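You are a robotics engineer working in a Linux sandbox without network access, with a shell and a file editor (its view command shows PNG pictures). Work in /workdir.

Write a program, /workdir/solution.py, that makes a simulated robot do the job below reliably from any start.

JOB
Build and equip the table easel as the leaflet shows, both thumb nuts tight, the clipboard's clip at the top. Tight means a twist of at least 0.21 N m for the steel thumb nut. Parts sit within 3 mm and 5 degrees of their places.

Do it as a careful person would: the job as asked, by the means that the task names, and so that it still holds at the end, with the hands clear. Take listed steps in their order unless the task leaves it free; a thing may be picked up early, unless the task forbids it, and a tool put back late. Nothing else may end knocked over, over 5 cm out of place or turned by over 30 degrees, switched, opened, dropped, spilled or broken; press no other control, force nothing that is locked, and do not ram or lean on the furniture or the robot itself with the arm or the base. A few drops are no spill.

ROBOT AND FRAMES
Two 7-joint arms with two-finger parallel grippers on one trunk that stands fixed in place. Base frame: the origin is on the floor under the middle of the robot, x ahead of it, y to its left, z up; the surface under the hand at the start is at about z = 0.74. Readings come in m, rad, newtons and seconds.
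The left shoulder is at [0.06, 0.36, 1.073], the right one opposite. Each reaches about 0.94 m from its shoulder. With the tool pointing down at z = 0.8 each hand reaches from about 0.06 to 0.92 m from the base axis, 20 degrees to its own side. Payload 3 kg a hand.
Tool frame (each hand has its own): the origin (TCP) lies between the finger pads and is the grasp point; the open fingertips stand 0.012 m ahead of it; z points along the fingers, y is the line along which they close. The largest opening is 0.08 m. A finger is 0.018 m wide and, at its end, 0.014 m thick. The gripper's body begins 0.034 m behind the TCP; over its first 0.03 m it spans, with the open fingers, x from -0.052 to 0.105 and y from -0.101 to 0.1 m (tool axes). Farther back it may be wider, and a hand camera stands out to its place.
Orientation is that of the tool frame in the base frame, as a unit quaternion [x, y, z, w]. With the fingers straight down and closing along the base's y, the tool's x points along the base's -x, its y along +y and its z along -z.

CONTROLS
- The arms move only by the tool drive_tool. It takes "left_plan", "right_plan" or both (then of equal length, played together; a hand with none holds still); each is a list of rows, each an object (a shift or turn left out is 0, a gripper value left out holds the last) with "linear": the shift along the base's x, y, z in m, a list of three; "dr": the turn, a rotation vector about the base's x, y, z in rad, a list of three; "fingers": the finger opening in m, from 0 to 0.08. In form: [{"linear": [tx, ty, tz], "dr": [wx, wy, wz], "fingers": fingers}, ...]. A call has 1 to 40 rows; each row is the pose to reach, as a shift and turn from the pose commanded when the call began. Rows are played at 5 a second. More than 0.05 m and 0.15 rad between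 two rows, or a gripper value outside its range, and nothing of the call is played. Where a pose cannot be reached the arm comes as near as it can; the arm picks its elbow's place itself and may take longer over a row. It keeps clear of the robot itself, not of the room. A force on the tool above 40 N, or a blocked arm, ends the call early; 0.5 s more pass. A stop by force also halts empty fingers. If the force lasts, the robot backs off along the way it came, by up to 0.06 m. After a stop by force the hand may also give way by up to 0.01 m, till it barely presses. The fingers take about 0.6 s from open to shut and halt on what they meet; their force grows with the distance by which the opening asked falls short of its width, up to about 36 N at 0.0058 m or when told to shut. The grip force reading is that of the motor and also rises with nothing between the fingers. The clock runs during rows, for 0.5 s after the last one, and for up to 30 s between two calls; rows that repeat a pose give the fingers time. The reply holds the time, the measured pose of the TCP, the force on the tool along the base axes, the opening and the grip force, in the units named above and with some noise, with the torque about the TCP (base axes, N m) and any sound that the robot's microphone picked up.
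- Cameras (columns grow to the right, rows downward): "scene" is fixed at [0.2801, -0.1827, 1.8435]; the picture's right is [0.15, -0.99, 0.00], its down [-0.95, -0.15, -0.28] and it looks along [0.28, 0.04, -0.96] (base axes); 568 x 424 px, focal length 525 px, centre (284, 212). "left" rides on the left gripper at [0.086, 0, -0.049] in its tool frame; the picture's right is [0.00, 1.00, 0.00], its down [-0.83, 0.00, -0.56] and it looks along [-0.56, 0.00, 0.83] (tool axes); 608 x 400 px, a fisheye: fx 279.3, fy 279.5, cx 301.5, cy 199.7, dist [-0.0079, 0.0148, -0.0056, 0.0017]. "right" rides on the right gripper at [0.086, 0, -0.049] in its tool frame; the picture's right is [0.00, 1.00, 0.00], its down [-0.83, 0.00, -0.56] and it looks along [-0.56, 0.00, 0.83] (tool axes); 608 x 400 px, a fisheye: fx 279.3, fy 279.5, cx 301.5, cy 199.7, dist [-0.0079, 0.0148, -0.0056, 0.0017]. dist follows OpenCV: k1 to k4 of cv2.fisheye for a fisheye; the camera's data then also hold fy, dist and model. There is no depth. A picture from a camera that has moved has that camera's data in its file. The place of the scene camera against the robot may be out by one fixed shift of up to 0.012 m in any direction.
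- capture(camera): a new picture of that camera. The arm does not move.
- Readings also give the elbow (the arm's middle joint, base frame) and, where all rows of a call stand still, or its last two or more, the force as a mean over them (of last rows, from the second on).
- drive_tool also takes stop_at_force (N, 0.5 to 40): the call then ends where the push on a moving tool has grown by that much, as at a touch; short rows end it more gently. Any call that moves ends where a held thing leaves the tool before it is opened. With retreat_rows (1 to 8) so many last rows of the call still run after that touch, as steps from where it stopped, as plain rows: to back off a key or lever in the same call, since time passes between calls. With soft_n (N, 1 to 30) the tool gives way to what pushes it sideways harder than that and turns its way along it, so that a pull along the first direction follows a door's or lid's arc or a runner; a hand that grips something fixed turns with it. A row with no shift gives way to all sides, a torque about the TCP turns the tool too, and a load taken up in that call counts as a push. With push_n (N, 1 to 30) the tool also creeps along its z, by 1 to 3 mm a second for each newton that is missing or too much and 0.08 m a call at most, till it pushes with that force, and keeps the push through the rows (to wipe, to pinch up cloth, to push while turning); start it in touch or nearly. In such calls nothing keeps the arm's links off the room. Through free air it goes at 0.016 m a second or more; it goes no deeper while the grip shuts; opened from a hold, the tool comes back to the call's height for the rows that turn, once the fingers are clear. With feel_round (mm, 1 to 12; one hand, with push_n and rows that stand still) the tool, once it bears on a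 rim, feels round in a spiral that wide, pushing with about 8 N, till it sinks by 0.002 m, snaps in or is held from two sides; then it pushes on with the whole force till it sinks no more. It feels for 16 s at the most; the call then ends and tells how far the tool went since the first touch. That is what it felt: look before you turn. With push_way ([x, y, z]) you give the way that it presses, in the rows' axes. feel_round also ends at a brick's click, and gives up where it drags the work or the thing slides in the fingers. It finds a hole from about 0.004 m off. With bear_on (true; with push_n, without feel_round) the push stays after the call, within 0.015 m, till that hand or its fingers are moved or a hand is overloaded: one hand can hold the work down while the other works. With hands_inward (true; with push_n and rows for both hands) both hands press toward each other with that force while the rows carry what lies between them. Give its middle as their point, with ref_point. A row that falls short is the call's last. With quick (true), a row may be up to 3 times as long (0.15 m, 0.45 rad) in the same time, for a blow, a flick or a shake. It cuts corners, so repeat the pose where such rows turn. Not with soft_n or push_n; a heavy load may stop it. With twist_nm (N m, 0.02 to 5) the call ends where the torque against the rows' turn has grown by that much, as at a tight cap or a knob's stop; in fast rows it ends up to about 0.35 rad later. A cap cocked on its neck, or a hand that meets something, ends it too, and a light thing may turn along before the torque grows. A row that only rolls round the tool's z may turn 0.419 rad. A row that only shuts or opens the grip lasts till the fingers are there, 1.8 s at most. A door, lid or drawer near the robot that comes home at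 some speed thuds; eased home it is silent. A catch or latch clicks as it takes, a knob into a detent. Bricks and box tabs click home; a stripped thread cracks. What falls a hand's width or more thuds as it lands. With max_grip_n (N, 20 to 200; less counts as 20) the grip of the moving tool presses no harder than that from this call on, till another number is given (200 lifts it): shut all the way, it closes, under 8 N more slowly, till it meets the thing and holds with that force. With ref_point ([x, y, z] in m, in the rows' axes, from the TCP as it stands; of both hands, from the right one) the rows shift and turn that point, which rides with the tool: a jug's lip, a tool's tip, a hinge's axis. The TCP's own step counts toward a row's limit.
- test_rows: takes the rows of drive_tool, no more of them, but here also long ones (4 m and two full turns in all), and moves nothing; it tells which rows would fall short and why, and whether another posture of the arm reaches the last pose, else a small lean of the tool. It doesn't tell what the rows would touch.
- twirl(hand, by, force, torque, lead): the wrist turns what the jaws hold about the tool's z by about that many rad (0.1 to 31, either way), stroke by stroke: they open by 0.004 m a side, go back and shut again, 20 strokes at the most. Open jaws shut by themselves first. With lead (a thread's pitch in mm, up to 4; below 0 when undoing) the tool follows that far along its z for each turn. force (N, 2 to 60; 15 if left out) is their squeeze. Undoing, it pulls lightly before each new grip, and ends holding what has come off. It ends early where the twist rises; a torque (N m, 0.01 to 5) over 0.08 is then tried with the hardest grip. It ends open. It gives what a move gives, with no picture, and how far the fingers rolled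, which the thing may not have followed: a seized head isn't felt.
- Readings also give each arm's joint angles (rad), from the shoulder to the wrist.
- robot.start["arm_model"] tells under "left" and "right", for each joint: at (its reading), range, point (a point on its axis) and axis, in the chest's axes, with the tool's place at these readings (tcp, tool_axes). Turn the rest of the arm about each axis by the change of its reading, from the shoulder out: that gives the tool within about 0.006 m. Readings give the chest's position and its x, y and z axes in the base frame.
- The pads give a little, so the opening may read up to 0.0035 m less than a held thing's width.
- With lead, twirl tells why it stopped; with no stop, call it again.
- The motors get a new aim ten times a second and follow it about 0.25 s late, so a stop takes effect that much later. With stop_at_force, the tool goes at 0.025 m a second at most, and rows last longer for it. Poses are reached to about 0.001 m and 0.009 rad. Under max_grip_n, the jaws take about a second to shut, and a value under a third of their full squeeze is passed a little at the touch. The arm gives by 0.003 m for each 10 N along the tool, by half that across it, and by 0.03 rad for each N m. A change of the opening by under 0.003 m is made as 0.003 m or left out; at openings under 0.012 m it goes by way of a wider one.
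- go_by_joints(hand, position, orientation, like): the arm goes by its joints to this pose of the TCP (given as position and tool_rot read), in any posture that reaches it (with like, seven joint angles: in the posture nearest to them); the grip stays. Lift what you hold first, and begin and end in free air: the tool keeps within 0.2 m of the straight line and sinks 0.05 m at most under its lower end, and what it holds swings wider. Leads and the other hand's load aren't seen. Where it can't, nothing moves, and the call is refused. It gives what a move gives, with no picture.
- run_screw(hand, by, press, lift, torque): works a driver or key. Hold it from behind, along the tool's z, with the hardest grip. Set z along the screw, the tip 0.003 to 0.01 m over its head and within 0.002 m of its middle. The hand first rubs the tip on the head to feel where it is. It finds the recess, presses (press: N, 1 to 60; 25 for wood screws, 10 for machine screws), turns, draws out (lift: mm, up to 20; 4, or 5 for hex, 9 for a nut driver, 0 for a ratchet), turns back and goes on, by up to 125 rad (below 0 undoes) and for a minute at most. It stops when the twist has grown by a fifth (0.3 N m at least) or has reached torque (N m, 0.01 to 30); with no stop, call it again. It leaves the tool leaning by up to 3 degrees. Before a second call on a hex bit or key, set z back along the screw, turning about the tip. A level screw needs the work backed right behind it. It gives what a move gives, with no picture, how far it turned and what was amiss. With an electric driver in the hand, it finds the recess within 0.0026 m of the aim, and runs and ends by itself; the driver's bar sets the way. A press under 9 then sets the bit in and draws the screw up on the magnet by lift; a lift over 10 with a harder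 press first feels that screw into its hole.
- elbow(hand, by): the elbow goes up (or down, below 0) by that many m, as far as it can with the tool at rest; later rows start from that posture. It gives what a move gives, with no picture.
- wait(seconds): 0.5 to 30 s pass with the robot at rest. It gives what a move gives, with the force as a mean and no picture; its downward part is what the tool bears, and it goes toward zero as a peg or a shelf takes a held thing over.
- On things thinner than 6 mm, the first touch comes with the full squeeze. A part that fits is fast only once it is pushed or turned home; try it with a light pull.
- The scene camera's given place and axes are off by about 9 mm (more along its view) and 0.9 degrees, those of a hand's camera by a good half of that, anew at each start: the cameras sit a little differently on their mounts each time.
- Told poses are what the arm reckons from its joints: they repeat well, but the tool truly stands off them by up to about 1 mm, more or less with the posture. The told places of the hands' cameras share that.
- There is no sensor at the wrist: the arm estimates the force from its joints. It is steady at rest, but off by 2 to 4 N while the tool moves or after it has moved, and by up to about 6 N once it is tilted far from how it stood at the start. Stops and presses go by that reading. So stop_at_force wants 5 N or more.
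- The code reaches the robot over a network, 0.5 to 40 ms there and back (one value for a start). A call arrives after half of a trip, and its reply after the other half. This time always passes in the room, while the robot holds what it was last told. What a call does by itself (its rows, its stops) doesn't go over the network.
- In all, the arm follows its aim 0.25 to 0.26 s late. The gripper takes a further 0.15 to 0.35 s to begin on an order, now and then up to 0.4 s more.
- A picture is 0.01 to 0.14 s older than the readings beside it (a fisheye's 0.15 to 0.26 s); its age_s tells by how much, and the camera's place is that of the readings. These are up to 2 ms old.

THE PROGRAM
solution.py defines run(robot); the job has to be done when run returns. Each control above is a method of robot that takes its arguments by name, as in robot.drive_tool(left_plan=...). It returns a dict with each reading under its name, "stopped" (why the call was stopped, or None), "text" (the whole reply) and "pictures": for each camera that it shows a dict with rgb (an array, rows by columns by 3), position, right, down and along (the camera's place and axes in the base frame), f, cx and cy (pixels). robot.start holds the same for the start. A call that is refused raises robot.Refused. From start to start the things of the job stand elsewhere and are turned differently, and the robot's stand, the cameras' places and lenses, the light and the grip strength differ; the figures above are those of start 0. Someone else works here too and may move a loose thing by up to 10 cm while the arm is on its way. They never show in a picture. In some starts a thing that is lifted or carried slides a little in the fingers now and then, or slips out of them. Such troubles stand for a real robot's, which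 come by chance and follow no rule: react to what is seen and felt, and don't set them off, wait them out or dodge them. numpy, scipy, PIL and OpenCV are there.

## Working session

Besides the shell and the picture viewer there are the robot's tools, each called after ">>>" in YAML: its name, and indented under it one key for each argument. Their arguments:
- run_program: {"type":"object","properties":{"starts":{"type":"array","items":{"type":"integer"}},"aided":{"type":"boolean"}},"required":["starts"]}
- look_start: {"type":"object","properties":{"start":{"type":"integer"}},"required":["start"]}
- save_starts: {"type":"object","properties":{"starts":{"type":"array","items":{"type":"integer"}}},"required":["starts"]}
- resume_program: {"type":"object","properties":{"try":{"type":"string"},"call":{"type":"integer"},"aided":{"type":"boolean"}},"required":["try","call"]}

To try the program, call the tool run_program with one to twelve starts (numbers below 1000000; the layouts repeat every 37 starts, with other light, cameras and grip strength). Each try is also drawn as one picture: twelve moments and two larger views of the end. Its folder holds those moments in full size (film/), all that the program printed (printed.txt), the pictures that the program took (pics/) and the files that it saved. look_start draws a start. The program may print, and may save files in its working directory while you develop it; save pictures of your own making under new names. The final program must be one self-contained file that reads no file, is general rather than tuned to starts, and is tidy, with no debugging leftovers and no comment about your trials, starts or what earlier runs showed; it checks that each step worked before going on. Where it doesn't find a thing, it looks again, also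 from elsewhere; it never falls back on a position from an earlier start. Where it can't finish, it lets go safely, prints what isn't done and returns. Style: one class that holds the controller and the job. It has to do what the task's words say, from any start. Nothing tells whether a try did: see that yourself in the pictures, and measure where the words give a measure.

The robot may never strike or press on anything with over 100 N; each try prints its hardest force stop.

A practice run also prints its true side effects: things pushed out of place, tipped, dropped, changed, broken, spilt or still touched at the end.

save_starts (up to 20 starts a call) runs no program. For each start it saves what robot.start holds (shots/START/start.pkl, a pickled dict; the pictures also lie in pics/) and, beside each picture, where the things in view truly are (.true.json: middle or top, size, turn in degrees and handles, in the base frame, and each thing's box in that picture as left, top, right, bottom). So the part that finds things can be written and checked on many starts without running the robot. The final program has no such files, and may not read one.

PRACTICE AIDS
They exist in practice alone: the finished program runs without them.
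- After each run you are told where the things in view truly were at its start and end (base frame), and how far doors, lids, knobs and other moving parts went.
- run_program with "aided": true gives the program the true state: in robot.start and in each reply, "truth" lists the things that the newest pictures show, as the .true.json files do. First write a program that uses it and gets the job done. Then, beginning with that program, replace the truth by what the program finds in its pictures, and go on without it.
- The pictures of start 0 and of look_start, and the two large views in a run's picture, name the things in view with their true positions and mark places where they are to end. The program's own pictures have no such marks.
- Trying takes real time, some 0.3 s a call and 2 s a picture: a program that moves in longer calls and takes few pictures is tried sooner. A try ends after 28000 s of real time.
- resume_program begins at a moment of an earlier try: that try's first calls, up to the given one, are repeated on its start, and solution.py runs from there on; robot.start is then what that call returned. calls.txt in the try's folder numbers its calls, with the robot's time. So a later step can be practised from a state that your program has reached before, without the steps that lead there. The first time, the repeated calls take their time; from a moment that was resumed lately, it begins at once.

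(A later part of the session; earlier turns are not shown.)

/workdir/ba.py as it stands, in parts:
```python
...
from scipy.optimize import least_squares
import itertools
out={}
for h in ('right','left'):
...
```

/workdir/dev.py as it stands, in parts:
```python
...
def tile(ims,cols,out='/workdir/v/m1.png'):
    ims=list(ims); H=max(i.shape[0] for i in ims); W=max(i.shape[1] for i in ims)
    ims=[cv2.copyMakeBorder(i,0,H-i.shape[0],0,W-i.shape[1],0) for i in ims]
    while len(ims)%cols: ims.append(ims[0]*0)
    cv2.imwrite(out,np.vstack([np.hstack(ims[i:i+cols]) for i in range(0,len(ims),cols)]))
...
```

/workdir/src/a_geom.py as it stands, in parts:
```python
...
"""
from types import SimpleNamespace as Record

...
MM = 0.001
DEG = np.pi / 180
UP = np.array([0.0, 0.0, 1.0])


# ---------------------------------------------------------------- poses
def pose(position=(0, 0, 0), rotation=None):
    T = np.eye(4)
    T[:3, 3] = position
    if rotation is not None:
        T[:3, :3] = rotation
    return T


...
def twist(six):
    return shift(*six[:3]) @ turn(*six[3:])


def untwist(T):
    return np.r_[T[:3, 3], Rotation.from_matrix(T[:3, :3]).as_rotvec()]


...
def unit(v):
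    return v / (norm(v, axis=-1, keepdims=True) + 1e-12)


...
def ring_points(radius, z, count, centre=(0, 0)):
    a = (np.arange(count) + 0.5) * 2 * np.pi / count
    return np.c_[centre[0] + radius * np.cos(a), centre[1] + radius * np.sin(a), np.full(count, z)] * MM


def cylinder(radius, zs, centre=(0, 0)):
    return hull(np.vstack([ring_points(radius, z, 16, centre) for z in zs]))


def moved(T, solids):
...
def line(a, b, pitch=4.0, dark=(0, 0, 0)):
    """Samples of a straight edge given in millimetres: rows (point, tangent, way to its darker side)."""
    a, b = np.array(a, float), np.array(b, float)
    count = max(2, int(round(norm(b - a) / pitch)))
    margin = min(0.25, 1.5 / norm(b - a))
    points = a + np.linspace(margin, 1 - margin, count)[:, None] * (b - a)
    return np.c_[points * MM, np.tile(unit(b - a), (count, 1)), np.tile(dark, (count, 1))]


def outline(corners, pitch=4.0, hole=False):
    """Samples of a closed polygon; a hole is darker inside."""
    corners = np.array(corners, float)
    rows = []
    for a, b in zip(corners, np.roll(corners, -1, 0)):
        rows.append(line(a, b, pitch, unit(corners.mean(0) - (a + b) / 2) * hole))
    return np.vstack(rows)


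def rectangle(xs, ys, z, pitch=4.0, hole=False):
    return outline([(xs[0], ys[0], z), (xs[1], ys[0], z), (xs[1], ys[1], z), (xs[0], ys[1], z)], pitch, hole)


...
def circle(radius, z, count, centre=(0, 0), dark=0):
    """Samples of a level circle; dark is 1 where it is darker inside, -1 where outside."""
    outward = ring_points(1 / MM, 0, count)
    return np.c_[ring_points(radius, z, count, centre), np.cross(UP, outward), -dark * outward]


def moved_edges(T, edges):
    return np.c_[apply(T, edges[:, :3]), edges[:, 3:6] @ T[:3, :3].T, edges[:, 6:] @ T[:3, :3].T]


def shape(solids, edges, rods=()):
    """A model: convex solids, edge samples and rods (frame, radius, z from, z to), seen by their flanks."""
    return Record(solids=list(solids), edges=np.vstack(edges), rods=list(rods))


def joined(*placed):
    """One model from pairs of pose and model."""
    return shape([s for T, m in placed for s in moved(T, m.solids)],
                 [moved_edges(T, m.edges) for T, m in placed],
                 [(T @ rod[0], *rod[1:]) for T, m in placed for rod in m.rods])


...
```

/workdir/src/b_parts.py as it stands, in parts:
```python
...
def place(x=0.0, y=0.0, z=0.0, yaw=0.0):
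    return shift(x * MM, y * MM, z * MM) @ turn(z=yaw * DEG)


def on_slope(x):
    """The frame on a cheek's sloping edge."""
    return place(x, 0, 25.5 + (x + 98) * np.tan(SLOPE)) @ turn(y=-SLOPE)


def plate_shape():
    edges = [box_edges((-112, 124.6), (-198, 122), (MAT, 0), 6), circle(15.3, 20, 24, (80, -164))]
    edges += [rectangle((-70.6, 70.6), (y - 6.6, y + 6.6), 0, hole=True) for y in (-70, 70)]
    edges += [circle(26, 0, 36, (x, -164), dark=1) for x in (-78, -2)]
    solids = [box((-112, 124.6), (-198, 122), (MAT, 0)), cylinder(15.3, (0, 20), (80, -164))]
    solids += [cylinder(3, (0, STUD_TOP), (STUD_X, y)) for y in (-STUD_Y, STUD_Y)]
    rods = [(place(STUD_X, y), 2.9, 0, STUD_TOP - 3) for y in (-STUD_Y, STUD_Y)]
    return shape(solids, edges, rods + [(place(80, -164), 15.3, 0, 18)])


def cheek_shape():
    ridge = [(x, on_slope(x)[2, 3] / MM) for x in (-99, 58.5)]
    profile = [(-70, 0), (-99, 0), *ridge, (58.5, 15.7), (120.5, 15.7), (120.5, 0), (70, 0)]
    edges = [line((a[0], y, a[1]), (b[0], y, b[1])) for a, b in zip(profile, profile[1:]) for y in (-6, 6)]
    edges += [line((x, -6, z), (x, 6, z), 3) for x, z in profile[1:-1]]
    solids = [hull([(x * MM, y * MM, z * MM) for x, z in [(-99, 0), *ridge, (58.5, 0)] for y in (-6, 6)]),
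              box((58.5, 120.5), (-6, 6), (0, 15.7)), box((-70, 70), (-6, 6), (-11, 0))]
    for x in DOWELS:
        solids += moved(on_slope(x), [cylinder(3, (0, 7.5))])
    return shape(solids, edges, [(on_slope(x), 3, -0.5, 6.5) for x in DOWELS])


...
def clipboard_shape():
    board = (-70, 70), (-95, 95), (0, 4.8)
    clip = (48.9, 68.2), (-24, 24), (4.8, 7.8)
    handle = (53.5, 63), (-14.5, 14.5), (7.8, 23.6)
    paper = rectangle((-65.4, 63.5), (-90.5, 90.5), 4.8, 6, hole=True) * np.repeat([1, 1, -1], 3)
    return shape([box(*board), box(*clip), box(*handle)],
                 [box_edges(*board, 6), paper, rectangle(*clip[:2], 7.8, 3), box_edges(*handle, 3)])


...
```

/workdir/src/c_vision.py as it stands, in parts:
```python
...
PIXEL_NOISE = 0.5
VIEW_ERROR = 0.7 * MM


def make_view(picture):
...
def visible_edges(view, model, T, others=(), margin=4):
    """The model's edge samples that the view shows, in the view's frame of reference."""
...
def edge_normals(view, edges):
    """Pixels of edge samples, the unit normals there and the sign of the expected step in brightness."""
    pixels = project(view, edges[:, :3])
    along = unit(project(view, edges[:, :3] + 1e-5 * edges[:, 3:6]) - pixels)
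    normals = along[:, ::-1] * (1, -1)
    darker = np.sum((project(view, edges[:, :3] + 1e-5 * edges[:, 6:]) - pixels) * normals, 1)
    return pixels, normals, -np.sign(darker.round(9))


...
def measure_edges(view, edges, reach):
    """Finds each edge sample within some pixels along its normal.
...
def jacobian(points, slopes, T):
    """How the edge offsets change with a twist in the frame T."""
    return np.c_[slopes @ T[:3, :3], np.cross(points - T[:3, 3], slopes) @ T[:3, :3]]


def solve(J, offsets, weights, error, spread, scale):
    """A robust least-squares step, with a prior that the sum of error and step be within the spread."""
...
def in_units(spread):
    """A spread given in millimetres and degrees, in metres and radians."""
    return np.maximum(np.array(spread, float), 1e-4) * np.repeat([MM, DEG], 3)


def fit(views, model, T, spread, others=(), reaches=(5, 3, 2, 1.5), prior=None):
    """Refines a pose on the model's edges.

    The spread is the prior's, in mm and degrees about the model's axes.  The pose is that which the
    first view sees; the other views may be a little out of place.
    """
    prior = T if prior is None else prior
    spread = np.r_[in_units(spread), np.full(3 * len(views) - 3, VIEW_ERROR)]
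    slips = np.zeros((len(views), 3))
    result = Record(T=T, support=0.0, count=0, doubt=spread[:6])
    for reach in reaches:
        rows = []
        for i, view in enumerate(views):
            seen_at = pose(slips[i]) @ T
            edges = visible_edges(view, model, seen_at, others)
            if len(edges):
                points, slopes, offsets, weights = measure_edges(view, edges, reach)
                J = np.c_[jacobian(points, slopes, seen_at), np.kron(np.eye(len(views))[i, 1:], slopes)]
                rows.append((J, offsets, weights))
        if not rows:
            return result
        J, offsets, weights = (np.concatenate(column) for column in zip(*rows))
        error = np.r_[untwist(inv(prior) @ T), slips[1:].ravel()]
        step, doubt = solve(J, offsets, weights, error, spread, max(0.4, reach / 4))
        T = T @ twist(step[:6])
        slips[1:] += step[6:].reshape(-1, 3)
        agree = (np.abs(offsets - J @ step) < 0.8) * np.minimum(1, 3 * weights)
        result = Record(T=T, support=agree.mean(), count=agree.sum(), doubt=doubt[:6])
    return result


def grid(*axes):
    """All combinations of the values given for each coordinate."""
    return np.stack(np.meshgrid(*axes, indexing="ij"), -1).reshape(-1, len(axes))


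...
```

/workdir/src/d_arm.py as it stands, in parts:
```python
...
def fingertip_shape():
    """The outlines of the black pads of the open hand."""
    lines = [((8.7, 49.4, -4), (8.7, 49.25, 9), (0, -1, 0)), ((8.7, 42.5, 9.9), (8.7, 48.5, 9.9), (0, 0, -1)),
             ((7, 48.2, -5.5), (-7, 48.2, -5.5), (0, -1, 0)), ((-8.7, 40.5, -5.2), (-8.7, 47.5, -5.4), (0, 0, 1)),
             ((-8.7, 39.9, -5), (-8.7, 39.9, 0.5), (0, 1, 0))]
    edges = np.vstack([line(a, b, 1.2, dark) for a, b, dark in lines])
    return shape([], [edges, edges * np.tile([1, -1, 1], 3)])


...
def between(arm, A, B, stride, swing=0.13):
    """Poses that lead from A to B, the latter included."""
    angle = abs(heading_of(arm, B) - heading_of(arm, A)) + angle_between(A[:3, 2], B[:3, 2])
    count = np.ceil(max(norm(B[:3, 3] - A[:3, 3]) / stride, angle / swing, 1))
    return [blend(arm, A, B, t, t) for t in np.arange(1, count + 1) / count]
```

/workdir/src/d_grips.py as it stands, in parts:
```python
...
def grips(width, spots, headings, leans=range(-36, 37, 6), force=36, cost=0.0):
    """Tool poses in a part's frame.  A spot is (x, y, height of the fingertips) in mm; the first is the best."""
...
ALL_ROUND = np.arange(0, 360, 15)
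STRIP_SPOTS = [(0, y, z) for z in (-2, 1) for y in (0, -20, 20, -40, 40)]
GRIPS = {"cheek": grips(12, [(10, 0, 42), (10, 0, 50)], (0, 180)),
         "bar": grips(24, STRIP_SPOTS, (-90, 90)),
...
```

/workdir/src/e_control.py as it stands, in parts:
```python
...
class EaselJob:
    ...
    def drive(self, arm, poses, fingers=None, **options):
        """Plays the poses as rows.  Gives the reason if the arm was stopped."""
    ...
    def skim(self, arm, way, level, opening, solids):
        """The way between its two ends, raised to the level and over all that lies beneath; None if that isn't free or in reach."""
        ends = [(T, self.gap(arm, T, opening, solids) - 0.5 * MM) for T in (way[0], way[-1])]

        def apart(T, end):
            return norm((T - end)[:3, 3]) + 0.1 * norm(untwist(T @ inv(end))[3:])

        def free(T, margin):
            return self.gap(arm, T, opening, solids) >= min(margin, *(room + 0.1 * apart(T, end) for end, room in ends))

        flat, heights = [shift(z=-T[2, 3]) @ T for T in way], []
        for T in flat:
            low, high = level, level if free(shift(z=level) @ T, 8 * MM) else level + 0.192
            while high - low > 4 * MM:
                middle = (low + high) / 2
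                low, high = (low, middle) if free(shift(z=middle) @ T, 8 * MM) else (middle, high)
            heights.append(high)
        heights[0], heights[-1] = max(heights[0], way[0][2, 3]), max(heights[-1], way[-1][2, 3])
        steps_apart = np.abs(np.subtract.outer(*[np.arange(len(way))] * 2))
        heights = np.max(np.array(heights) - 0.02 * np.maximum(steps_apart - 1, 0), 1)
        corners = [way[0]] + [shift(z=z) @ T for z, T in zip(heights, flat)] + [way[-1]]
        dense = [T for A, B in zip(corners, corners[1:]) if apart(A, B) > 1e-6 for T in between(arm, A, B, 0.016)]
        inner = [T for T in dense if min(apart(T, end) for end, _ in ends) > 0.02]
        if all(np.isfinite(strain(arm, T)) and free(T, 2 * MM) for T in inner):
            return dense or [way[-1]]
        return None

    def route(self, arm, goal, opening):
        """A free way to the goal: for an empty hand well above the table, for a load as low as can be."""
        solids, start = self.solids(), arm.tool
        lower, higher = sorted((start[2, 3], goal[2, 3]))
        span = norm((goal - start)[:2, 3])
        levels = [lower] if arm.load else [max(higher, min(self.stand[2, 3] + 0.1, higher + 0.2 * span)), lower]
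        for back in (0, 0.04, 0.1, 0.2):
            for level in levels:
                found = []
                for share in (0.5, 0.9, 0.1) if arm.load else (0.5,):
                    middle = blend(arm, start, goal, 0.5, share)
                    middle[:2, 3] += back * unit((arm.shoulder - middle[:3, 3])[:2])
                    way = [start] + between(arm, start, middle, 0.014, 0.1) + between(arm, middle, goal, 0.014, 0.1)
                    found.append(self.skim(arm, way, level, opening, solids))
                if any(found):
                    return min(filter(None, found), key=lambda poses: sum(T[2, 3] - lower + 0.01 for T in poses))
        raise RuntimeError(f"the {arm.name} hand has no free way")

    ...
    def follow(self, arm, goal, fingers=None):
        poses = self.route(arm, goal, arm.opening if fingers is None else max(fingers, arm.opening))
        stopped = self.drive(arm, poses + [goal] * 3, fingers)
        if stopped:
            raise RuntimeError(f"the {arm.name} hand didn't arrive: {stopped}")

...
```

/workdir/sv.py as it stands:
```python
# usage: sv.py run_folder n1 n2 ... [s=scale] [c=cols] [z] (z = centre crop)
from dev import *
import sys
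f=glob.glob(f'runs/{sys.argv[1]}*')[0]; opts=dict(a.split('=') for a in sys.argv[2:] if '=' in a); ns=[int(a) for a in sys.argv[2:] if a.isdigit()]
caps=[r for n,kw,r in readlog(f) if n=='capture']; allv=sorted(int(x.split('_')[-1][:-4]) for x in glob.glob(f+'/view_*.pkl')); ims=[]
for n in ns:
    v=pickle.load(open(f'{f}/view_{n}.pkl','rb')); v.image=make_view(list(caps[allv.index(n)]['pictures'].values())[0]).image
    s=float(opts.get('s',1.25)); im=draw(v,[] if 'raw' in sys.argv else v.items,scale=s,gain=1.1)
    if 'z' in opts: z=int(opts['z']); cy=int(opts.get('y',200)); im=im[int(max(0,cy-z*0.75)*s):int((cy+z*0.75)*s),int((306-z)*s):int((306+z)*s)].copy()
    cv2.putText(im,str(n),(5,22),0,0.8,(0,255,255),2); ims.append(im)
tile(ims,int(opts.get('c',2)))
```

>>> run_program:
  starts: [4]
  aided: true

```text
start 4: the program crashed; ended at 117 s after 37 calls; force stops 0; side effects: none; picture: runs/019_start4/film.png
truly, at the start (base frame, m): black clamp bar middle [0.495, 0.2, 0.765], turned -90.0 degrees; lipped easel ledge middle [0.68, 0.2, 0.773], turned -90.0 degrees; easel cheek middle [0.49, -0.435, 0.802], turned -180.0 degrees; easel slat middle [0.555, 0.2, 0.764], turned -90.0 degrees; red stop peg middle [0.373, -0.33, 0.763], turned 159.0 degrees; nylon washer middle [0.435, 0.018, 0.751], turned -177.0 degrees; blue water cup middle [0.488, 0.344, 0.77], turned -144.0 degrees; easel cheek middle [0.42, -0.435, 0.802], turned -180.0 degrees; easel slat middle [0.616, 0.2, 0.764], turned -90.0 degrees; red stop peg middle [0.452, -0.322, 0.763], turned -125.0 degrees; nylon washer middle [0.388, 0.046, 0.751], turned 139.0 degrees; yellow water cup middle [0.415, 0.202, 0.772], turned -90.0 degrees; green low-tack tape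 middle [0.417, 0.132, 0.758], turned -93.0 degrees; sketch clipboard middle [0.62, -0.435, 0.771], turned -90.0 degrees; steel thumb nut middle [0.405, -0.085, 0.757], turned -90.0 degrees; steel thumb nut middle [0.42, -0.137, 0.757], turned -114.0 degrees
truly, at the end (base frame, m): black clamp bar middle [0.495, 0.2, 0.765], turned -90.0 degrees; lipped easel ledge middle [0.68, 0.2, 0.773], turned -90.0 degrees; easel cheek middle [0.587, -0.005, 0.802], turned -90.0 degrees; easel slat middle [0.555, 0.2, 0.764], turned -90.0 degrees; red stop peg middle [0.373, -0.33, 0.763], turned 159.0 degrees; nylon washer middle [0.435, 0.018, 0.751], turned -177.0 degrees; blue water cup middle [0.488, 0.344, 0.77], turned -144.0 degrees; easel cheek middle [0.42, -0.435, 0.802], turned -180.0 degrees; easel slat middle [0.616, 0.2, 0.764], turned -90.0 degrees; red stop peg middle [0.452, -0.322, 0.763], turned -125.0 degrees; nylon washer middle [0.388, 0.046, 0.751], turned 139.0 degrees; yellow water cup middle [0.415, 0.202, 0.772], turned -90.0 degrees; green low-tack tape middle [0.417, 0.132, 0.758], turned -93.0 degrees; sketch clipboard middle [0.62, -0.435, 0.771], turned -90.0 degrees; steel thumb nut middle [0.405, -0.085, 0.757], turned -90.0 degrees; steel thumb nut middle [0.42, -0.137, 0.757], turned -114.0 degrees
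 sup 0.80 n 92 d [ 6.83 -1.54 -2.15 -0.12 -0.76  0.08] doubt [0.47 0.63 0.32]
   [23] load      sup 0.76 n 59 d [ 1.97 -0.15 -0.99  0.09 -1.98 -0.27] doubt [0.37 0.08 0.44]
   opening 0.0117 in hand vs grip [ 0.74 -0.25  0.83 -0.04 -1.93  0.17]
   [26] easel     sup 0.92 n 270 d [ 0.28 -0.14 -0.01  0.08  0.12  0.14] doubt [0.1  0.06 0.08]
   [26] load      sup 0.94 n 64 d [ 2.4   0.08 -0.43 -0.24  3.19 -0.05] doubt [0.36 0.09 0.39]
   [26] error [-6.03  0.45  4.94  0.02  3.28 -0.44]
   [28] easel     sup 0.89 n 233 d [ 0.28  0.03  0.16  0.08 -0.01  0.04] doubt [0.15 0.06 0.07]
   [28] load      sup 0.94 n 64 d [ 0.47  0.05  0.14 -0.19  0.14 -0.12] doubt [0.32 0.1  0.39]
   [28] error [-0.47  0.05 -0.48  0.38 -0.02  0.42]
   [29] after [ 0.04  0.65  8.22  0.26 -0.02  0.31] True [ 0.3 -0.3  1.8]
   [30] after [-0.47  0.32  6.58 -0.1   0.21 -0.13] True [-1.   0.6  1.3]
   [31] felt [ 1.76  1.76 -1.65 -0.08  0.1   0.44] -0.166, 0.77, 0.67]
right_elbow: [0.2969, -0.2509, 1.2701]
right joints allow a turn about the tool's z of: [1.92, -4.712]
the right tool went since the first touch: [0.0013, 0.0019, -0.0012]
chest position: [-0.0, 0.0002, 1.073]
chest axes: [[1.0, 0.0, 0.0003], [0.0, 1.0, 0.0], [-0.0003, 0.0, 1.0]] [-3.9 -0.8  7. ]
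   [32] easel     sup 0.92 n 224 d [ 1.42  0.91 -0.05 -0.03 -0.02 -0.44] doubt [0.16 0.07 0.06]
   [32] load      sup 0.96 n 65 d [ 0.11  0.15 -1.17 -0.16  0.46  0.25] doubt [0.33 0.09 0.38]
   [32] seated [-0.64  1.2  -0.28  0.08  0.57  0.61]
   [35] easel     sup 0.86 n 323 d [-0.16  0.62 -0.32 -0.12 -0.03  0.07] doubt [0.09 0.03 0.07]
   [35] cheek     sup 0.97 n 95 d [ 0.62  0.27  0.33  0.18 -0.41  0.24] doubt [0.33 0.61 0.24]
   seat err [ 0.62  0.27  0.33  0.18 -0.41  0.24]
== [35] t=107 cpu=10 left cheek
right cheek right [10.    0.   64.48  0.   18.    0.  ]
   [37] cheek     sup 0.54 n 65 d [ 1.76 -1.04 -0.36  0.    0.53 -0.  ] doubt [0.41 0.61 0.33]
TROUBLE the cheek isn't where it was
Traceback (most recent call last):
  File "solution.py", line 1326, in run
    j.pick(t,p); print('   opening',p.arm.opening,'in hand vs grip',mm(p.grip.T@t.in_hand))
    ~~~~~~^^^^^
  File "solution.py", line 1134, in pick
    raise RuntimeError(f"the {thing.kind} isn't where it was")
RuntimeError: the cheek isn't where it was
```

```bash
cd /workdir; head -5 runs/019_start4/printed.txt; python sv.py 019 $(ls runs/019_start4/view_*.pkl | sed 's/.*view_//; s/.pkl//' | sort -n | sed -n '7,8p') 26 37 s=1.1
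```

```text
K [574.97 -77.12 763.98   0.     0.     0.14] leaflet [183.05 -68.     0.48  -0.04  -0.16  -8.41]
== [15] t=50 cpu=6 kit
left cheek right [10.    0.   55.17  0.    6.    0.  ]
   [18] cheek     sup 0.80 n 92 d [ 6.83 -1.54 -2.15 -0.12 -0.76  0.08] doubt [0.47 0.63 0.32]
   [23] load      sup 0.76 n 59 d [ 1.97 -0.15 -0.99  0.09 -1.98 -0.27] doubt [0.37 0.08 0.44]
```

View /workdir/v/m1.png

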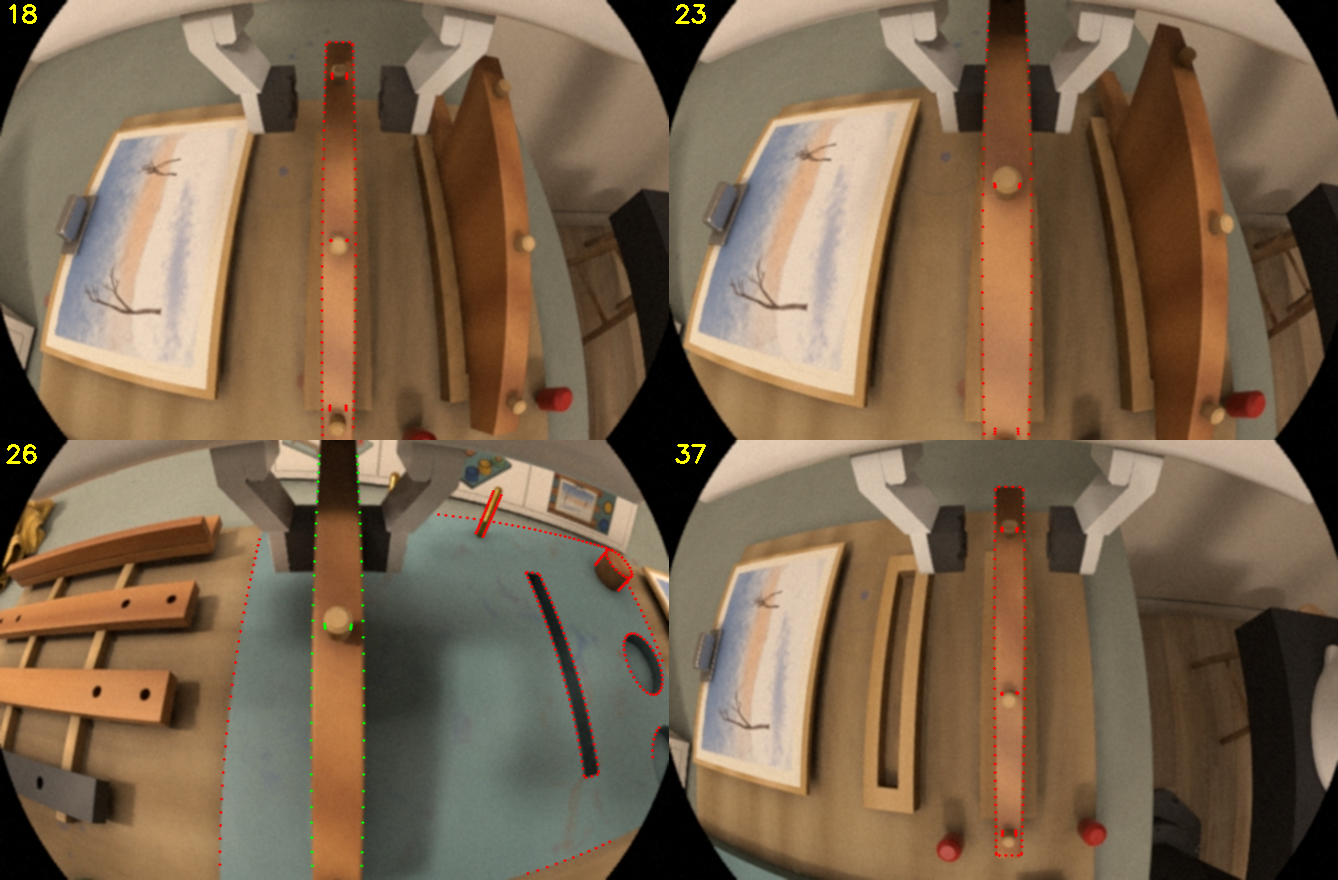

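```bash
cd /workdir; python - <<'EOF'
p='src/a_geom.py'; s=open(p).read()
s=s.replace('''    """Samples of a straight edge given in millimetres: rows (point, tangent, way to its darker side)."""''','''    """Samples of a straight edge given in millimetres: rows (point, tangent, way to its darker side, label)."""''')
s=s.replace('''    return np.c_[points * MM, np.tile(unit(b - a), (count, 1)), np.tile(dark, (count, 1))]''','''    return np.c_[points * MM, np.tile([*unit(b - a), *dark, next(LABELS)], (count, 1))]''')
s=s.replace('''    return np.c_[ring_points(radius, z, count, centre), np.cross(UP, outward), -dark * outward]''','''    return np.c_[ring_points(radius, z, count, centre), np.cross(UP, outward), -dark * outward, np.full(count, next(LABELS))]''')
s=s.replace('''edges[:, 6:] @ T[:3, :3].T]''','''edges[:, 6:9] @ T[:3, :3].T, edges[:, 9]]''')
s=s.replace('''                 [moved_edges(T, m.edges) for T, m in placed],''','''                 [moved_edges(T, m.edges) + np.r_[np.zeros(9), i / len(placed)] for i, (T, m) in enumerate(placed)],''')
s=s.replace('''def outline(corners, pitch=4.0, hole=False):
    """Samples of a closed polygon; a hole is darker inside."""''','''def outline(corners, pitch=4.0, dark=0):
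    """Samples of a closed polygon; dark is 1 where it is darker inside, -1 where outside."""''').replace("/ 2) * hole))","/ 2) * dark))")
s=s.replace("pitch=4.0, hole=False):","pitch=4.0, dark=0):").replace("z)], pitch, hole)","z)], pitch, dark)")
s=s.replace('''    """Samples of a level circle; dark is 1 where it is darker inside, -1 where outside."""\n''','')
s=s.replace("from types import","import itertools\nfrom types import").replace("UP = np.array([0.0, 0.0, 1.0])\n","UP = np.array([0.0, 0.0, 1.0])\nLABELS = itertools.count()\n")
open(p,'w').write(s)
p='src/b_parts.py'; s=open(p).read()
s=s.replace("hole=True) * np.repeat([1, 1, -1], 3)","dark=-1)").replace("hole=True","dark=1")
s=s.replace('''        solids += moved(on_slope(x), [cylinder(3, (0, 7.5))])
''','''        solids += moved(on_slope(x), [cylinder(3, (0, 7.5))])
        edges.append(moved_edges(on_slope(x), circle(2.8, 7.5, 12)))
''')
open(p,'w').write(s)
p='src/d_arm.py'; s=open(p).read()
s=s.replace("edges * np.tile([1, -1, 1], 3)]","edges * [*np.tile([1, -1, 1], 3), -1]]")
open(p,'w').write(s)
p='src/c_vision.py'; s=open(p).read()
s=s.replace("1e-5 * edges[:, 6:])","1e-5 * edges[:, 6:9])")
s=s.replace("VIEW_ERROR = 0.7 * MM\n","VIEW_ERROR = 0.7 * MM\nEDGE_ERROR = 0.2 * MM\n")
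a=s.index('def fit('); b=s.index('def grid(')
s=s[:a]+'''def fit(views, model, T, spread, others=(), reaches=(5, 3, 2, 1.5), prior=None):
    """Refines a pose on the model's edges, each of which may be a little off.

    The spread is the prior's, in mm and degrees about the model's axes.  The pose is that which the
    first view sees; the other views may be a little out of place.
    """
    prior = T if prior is None else prior
    spread = np.r_[in_units(spread), np.full(3 * len(views) - 3, VIEW_ERROR)]
    slips = np.zeros((len(views), 3))
    result = Record(T=T, support=0.0, count=0, doubt=spread[:6])
    for reach in reaches:
        rows = []
        for i, view in enumerate(views):
            seen_at = pose(slips[i]) @ T
            edges = visible_edges(view, model, seen_at, others)
            if len(edges):
                points, slopes, offsets, weights = measure_edges(view, edges, reach)
                J = np.c_[jacobian(points, slopes, seen_at), np.kron(np.eye(len(views))[i, 1:], slopes)]
                rows.append((J, offsets, weights, norm(slopes, axis=1), edges[:, 9] + 1j * i))
        if not rows:
            return result
        J, offsets, weights, scales, labels = (np.concatenate(column) for column in zip(*rows))
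        own = (labels[:, None] == np.unique(labels)) * scales[:, None]
        error = np.r_[untwist(inv(prior) @ T), slips[1:].ravel(), np.zeros(own.shape[1])]
        step, doubt = solve(np.c_[J, own], offsets, weights, error, np.r_[spread, np.full(own.shape[1], EDGE_ERROR)], max(0.4, reach / 4))
        step = step[:len(spread)]
        T = T @ twist(step[:6])
        slips[1:] += step[6:].reshape(-1, 3)
        agree = (np.abs(offsets - J @ step) < np.hypot(0.7, 1.5 * EDGE_ERROR * scales)) * np.minimum(1, 3 * weights)
        result = Record(T=T, support=agree.mean(), count=agree.sum(), doubt=doubt[:6])
    return result


'''+s[b:]
open(p,'w').write(s)
p='src/d_grips.py'; s=open(p).read()
s=s.replace('''grips(12, [(10, 0, 42), (10, 0, 50)], (0, 180)),''','''grips(12, CHEEK_SPOTS, [180]) + grips(12, CHEEK_SPOTS, [0], cost=0.8),''').replace("STRIP_SPOTS = [","CHEEK_SPOTS = [(10, 0, 42), (10, 0, 50)]\nSTRIP_SPOTS = [")
open(p,'w').write(s)
p='src/e_control.py'; s=open(p).read()
s=s.replace("stopped = self.drive(arm, poses + [goal] * 3, fingers)","stopped = self.drive(arm, thinned([arm.tool] + poses, 0.025 if arm.load else 0.045) + [goal] * 3, fingers)")
open(p,'w').write(s)
p='src/d_arm.py'; s=open(p).read()
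s+='''

def thinned(poses, stride, swing=0.14):
    """Leaves out the first pose and those that lie on the straight line between their neighbours."""
    kept, skipped = poses[:1], []
    for T, following in zip(poses[1:], poses[2:]):
        chord = (following - kept[-1])[:3, 3]
        skipped.append((T - kept[-1])[:3, 3])
        if (norm(chord) > stride or norm(untwist(following @ inv(kept[-1]))[3:]) > swing
                or norm(np.cross(skipped, unit(chord)), axis=1).max() > 1.5 * MM):
            kept, skipped = kept + [T], []
    return kept[1:] + poses[-1:]
'''
open(p,'w').write(s)
s=open('src/e_control.py').read().replace("between(arm, A, B, 0.016)]","between(arm, A, B, 0.012, 0.065)]").replace("between(arm, start, middle, 0.014, 0.1) + between(arm, middle, goal, 0.014, 0.1)","between(arm, start, middle, 0.012, 0.065) + between(arm, middle, goal, 0.012, 0.065)").replace("- 0.02 * np.maximum(steps_apart","- 0.018 * np.maximum(steps_apart"); open('src/e_control.py','w').write(s)
EOF
python build.py devfoot.py x1.py
```

```text
1354 lines
```

>>> run_program:
  starts: [4]
  aided: true

```text
start 4: the program crashed; ended at 192 s after 91 calls; force stops 0; side effects: none; picture: runs/020_start4/film.png
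truly, at the start (base frame, m): black clamp bar middle [0.495, 0.2, 0.765], turned -90.0 degrees; lipped easel ledge middle [0.68, 0.2, 0.773], turned -90.0 degrees; easel cheek middle [0.49, -0.435, 0.802], turned -180.0 degrees; easel slat middle [0.555, 0.2, 0.764], turned -90.0 degrees; red stop peg middle [0.373, -0.33, 0.763], turned 159.0 degrees; nylon washer middle [0.435, 0.018, 0.751], turned -177.0 degrees; blue water cup middle [0.488, 0.344, 0.77], turned -144.0 degrees; easel cheek middle [0.42, -0.435, 0.802], turned -180.0 degrees; easel slat middle [0.616, 0.2, 0.764], turned -90.0 degrees; red stop peg middle [0.452, -0.322, 0.763], turned -125.0 degrees; nylon washer middle [0.388, 0.046, 0.751], turned 139.0 degrees; yellow water cup middle [0.415, 0.202, 0.772], turned -90.0 degrees; green low-tack tape middle [0.417, 0.132, 0.758], turned -93.0 degrees; sketch clipboard middle [0.62, -0.435, 0.771], turned -90.0 degrees; steel thumb nut middle [0.405, -0.085, 0.757], turned -90.0 degrees; steel thumb nut middle [0.42, -0.137, 0.757], turned -114.0 degrees
truly, at the end (base frame, m): black clamp bar middle [0.678, -0.078, 0.787], turned -90.0 degrees; lipped easel ledge middle [0.68, 0.2, 0.773], turned -90.0 degrees; easel cheek middle [0.585, -0.007, 0.802], turned -90.0 degrees; easel slat middle [0.555, 0.2, 0.764], turned -90.0 degrees; red stop peg middle [0.373, -0.33, 0.763], turned 159.0 degrees; nylon washer middle [0.677, -0.112, 0.795], turned -176.0 degrees; blue water cup middle [0.488, 0.344, 0.77], turned -144.0 degrees; easel cheek middle [0.585, -0.147, 0.802], turned -90.0 degrees; easel slat middle [0.616, 0.2, 0.764], turned -90.0 degrees; red stop peg middle [0.452, -0.322, 0.763], turned -125.0 degrees; nylon washer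 middle [0.678, -0.043, 0.795], turned 34.0 degrees; green low-tack tape middle [0.417, 0.132, 0.758], turned -93.0 degrees; sketch clipboard middle [0.62, -0.435, 0.771], turned -90.0 degrees; steel thumb nut middle [0.405, -0.085, 0.757], turned -90.0 degrees; steel thumb nut middle [0.392, -0.174, 0.757], turned -114.0 degrees; easel parts board middle [0.535, -0.115, 0.752], turned -90.0 degrees
 d [ 0.16 -0.02 -0.13  0.15 -0.1  -0.03] doubt [1.06 0.23 0.81]
   [69] seated [-0.1  -0.02 -0.55  0.12  0.36  0.22]
   [72] easel     sup 0.87 n 344 d [ 0.02 -0.05 -0.53  0.28 -0.02  0.02] doubt [0.04 0.12 0.12]
   [72] washer    sup 0.97 n 33 d [ 0.74  0.26  0.42  0.16 -0.36  0.  ] doubt [0.67 0.19 0.54]
   seat err [ 0.74  0.26  0.42  0.16 -0.36  0.  ]
== [72] t=150 cpu=27 left washer
right washer right [ 0.   0.  13.2  0.   0.   0. ]
   [74] washer    sup 0.98 n 47 d [ 0.17 -0.13 -0.02 -0.14 -0.05  0.  ] doubt [0.54 0.07 0.6 ]
   [79] load      sup 0.93 n 43 d [-0.27 -0.17 -0.14 -0.13 -0.88 -0.  ] doubt [0.83 0.09 0.62]
   opening 0.021 in hand vs grip [-0.53 -0.14  0.31 -0.01 -1.05  0.23]
   [81] easel     sup 0.74 n 317 d [-0.15 -0.82 -0.11 -0.05 -0.22  0.03] doubt [0.06 0.07 0.08]
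   [81] load      sup 0.91 n 42 d [-0.04  0.01  0.07  0.07  0.69  0.  ] doubt [0.85 0.08 0.61]
   [81] error [ 0.32  0.3   2.62 -0.35  0.62 -0.11]
   [83] easel     sup 0.73 n 303 d [-0.08  0.45  0.22  0.14  0.02 -0.01] doubt [0.07 0.08 0.08]
   [83] load      sup 0.91 n 42 d [-0.12  0.    0.1  -0.01 -0.19 -0.  ] doubt [0.84 0.09 0.62]
   [83] error [ 0.49  0.31  0.12  0.1   0.18 -0.1 ]
   [84] after [ 0.31 -0.21 -0.28 -0.13 -0.16  0.24] False [2.8 1.3 3.5]
   [85] easel     sup 0.70 n 214 d [ 0.35  0.26 -0.13 -0.24  0.06 -0.21] doubt [0.1  0.13 0.14]
   [85] load      sup 0.87 n 14 d [ 0.12  0.04 -0.05 -0.16  0.66 -0.  ] doubt [1.01 0.12 0.72]
   [85] seated [-0.21 -0.14 -0.14  0.27  0.44  0.45]
   [88] easel     sup 0.79 n 381 d [-0.03 -0.54 -0.15  0.24 -0.1   0.15] doubt [0.05 0.05 0.08]
   [88] washer    sup 0.96 n 27 d [-0.37 -0.11  0.15  0.03  0.45 -0.  ] doubt [0.58 0.09 0.64]
   seat err [-0.37 -0.11  0.15  0.03  0.45 -0.  ]
== [88] t=180 cpu=33 right washer
left nut left [ 0.   0.  18.8  0.   0.   0. ]
   [91] nut       sup 0.03 n 2 d [ 1.72 -0.98  0.16  0.   -0.01  0.  ] doubt [0.86 0.51 0.67]
TROUBLE the nut isn't where it was
Traceback (most recent call last):
  File "solution.py", line 1344, in run
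    j.pick(t,p); print('   opening',p.arm.opening,'in hand vs grip',mm(p.grip.T@t.in_hand))
    ~~~~~~^^^^^
  File "solution.py", line 1152, in pick
    raise RuntimeError(f"the {thing.kind} isn't where it was")
RuntimeError: the nut isn't where it was
```

```bash
cd /workdir; grep -v "easel  \|load  \|^right_\|^chest\|^right j" runs/020_start4/printed.txt | cut -c1-125 | head -120
```

```text
K [575.07 -77.04 764.01   0.     0.     0.06] leaflet [182.78 -67.85   0.16  -0.01   0.01  -8.44]
== [14] t=33 cpu=8 kit
left cheek right [ 10.     0.    63.9   18.82  -0.   179.01]
   [16] cheek     sup 0.83 n 175 d [-2.07 -0.25  0.69  0.14  0.84 -0.03] doubt [0.39 0.09 0.23]
   opening 0.0117 in hand vs grip [ 2.23 -0.37  1.01 -0.25 -0.38  0.12]
   [23] error [ 1.69  0.7   4.01  0.31 -0.6  -0.46]
   [25] error [ 0.01 -0.14  0.04  0.15  0.29  0.02]
   [26] after [ 0.5   0.11  1.5  -0.08 -0.06  0.04] True [-1.3  0.3  1.1]
   [27] seated [ 0.55  0.    1.72  0.08  0.04 -0.02]
   [30] cheek     sup 0.81 n 166 d [ 0.65 -0.    1.28  0.01 -0.23  0.01] doubt [0.36 0.09 0.21]
   seat err [ 0.65 -0.    1.28  0.01 -0.23  0.01]
== [30] t=60 cpu=11 left cheek
right cheek right [ 10.     0.    64.48  28.16  -0.   177.78]
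   [32] cheek     sup 0.72 n 133 d [ 1.   -0.95 -0.1  -0.08 -1.11  0.46] doubt [0.58 0.11 0.26]
   opening 0.0117 in hand vs grip [ 0.5   0.5   1.66  0.45  0.74 -0.18]
   [39] error [-0.07 -0.21  3.9  -0.16  0.47 -0.14]
   [40] after [ 0.07  0.22  1.37 -0.12  0.24  0.08] True [ 0.  -1.   3.1]
   [41] seated [-0.14  0.22  1.25 -0.06  0.13  0.22]
   [44] cheek     sup 0.73 n 140 d [ 0.59  0.44  0.64  0.06 -1.03 -0.39] doubt [0.32 0.1  0.16]
   seat err [ 0.59  0.44  0.64  0.06 -1.03 -0.39]
== [44] t=88 cpu=16 right cheek
clamp bar right [ 0.   0.  10.3  0.   0.  90. ]
   [46] bar       sup 1.00 n 96 d [ 0.29  0.27  0.07 -0.12  0.21  0.12] doubt [0.14 0.11 0.15]
   opening 0.0234 in hand vs grip [ 0.07  0.12  0.57  0.12 -0.01 -0.01]
   [53] error [-0.36 -0.2   2.93  0.45  0.26  0.04]
   [54] after [ 0.34  0.55 -0.97  0.13 -0.06 -0.04] False [ 2.4 -0.6  3.6]
   [55] seated [ 0.04  0.63 -0.64  0.03 -0.24  0.07]
   [58] bar       sup 1.00 n 75 d [ 0.22  0.42 -0.44  0.09 -0.14 -0.05] doubt [0.2  0.12 0.34]
   seat err [ 0.22  0.42 -0.44  0.09 -0.14 -0.05]
== [58] t=118 cpu=21 clamp bar
left washer right [   0.      0.     14.8   -17.25   -2.27 -164.16]
   [60] washer    sup 0.96 n 46 d [-0.7  -0.08 -0.03  0.07  0.26 -0.  ] doubt [0.71 0.2  0.57]
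   opening 0.0204 in hand vs grip [-0.98 -0.24 -0.21 -0.33  0.98  0.  ]
   [67] error [-0.13  0.3   2.65  0.09 -0.54 -0.26]
   [68] after [-0.28  0.05 -1.05 -0.04  0.1   0.15] False [-0.2  0.2  3.8]
   [69] seated [-0.1  -0.02 -0.55  0.12  0.36  0.22]
   [72] washer    sup 0.97 n 33 d [ 0.74  0.26  0.42  0.16 -0.36  0.  ] doubt [0.67 0.19 0.54]
   seat err [ 0.74  0.26  0.42  0.16 -0.36  0.  ]
== [72] t=150 cpu=27 left washer
right washer right [ 0.   0.  13.2  0.   0.   0. ]
   [74] washer    sup 0.98 n 47 d [ 0.17 -0.13 -0.02 -0.14 -0.05  0.  ] doubt [0.54 0.07 0.6 ]
   opening 0.021 in hand vs grip [-0.53 -0.14  0.31 -0.01 -1.05  0.23]
   [81] error [ 0.32  0.3   2.62 -0.35  0.62 -0.11]
   [83] error [ 0.49  0.31  0.12  0.1   0.18 -0.1 ]
   [84] after [ 0.31 -0.21 -0.28 -0.13 -0.16  0.24] False [2.8 1.3 3.5]
   [85] seated [-0.21 -0.14 -0.14  0.27  0.44  0.45]
   [88] washer    sup 0.96 n 27 d [-0.37 -0.11  0.15  0.03  0.45 -0.  ] doubt [0.58 0.09 0.64]
   seat err [-0.37 -0.11  0.15  0.03  0.45 -0.  ]
== [88] t=180 cpu=33 right washer
left nut left [ 0.   0.  18.8  0.   0.   0. ]
   [91] nut       sup 0.03 n 2 d [ 1.72 -0.98  0.16  0.   -0.01  0.  ] doubt [0.86 0.51 0.67]
TROUBLE the nut isn't where it was
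Traceback (most recent call last):
  File "solution.py", line 1344, in run
    j.pick(t,p); print('   opening',p.arm.opening,'in hand vs grip',mm(p.grip.T@t.in_hand))
    ~~~~~~^^^^^
  File "solution.py", line 1152, in pick
    raise RuntimeError(f"the {thing.kind} isn't where it was")
RuntimeError: the nut isn't where it was
```

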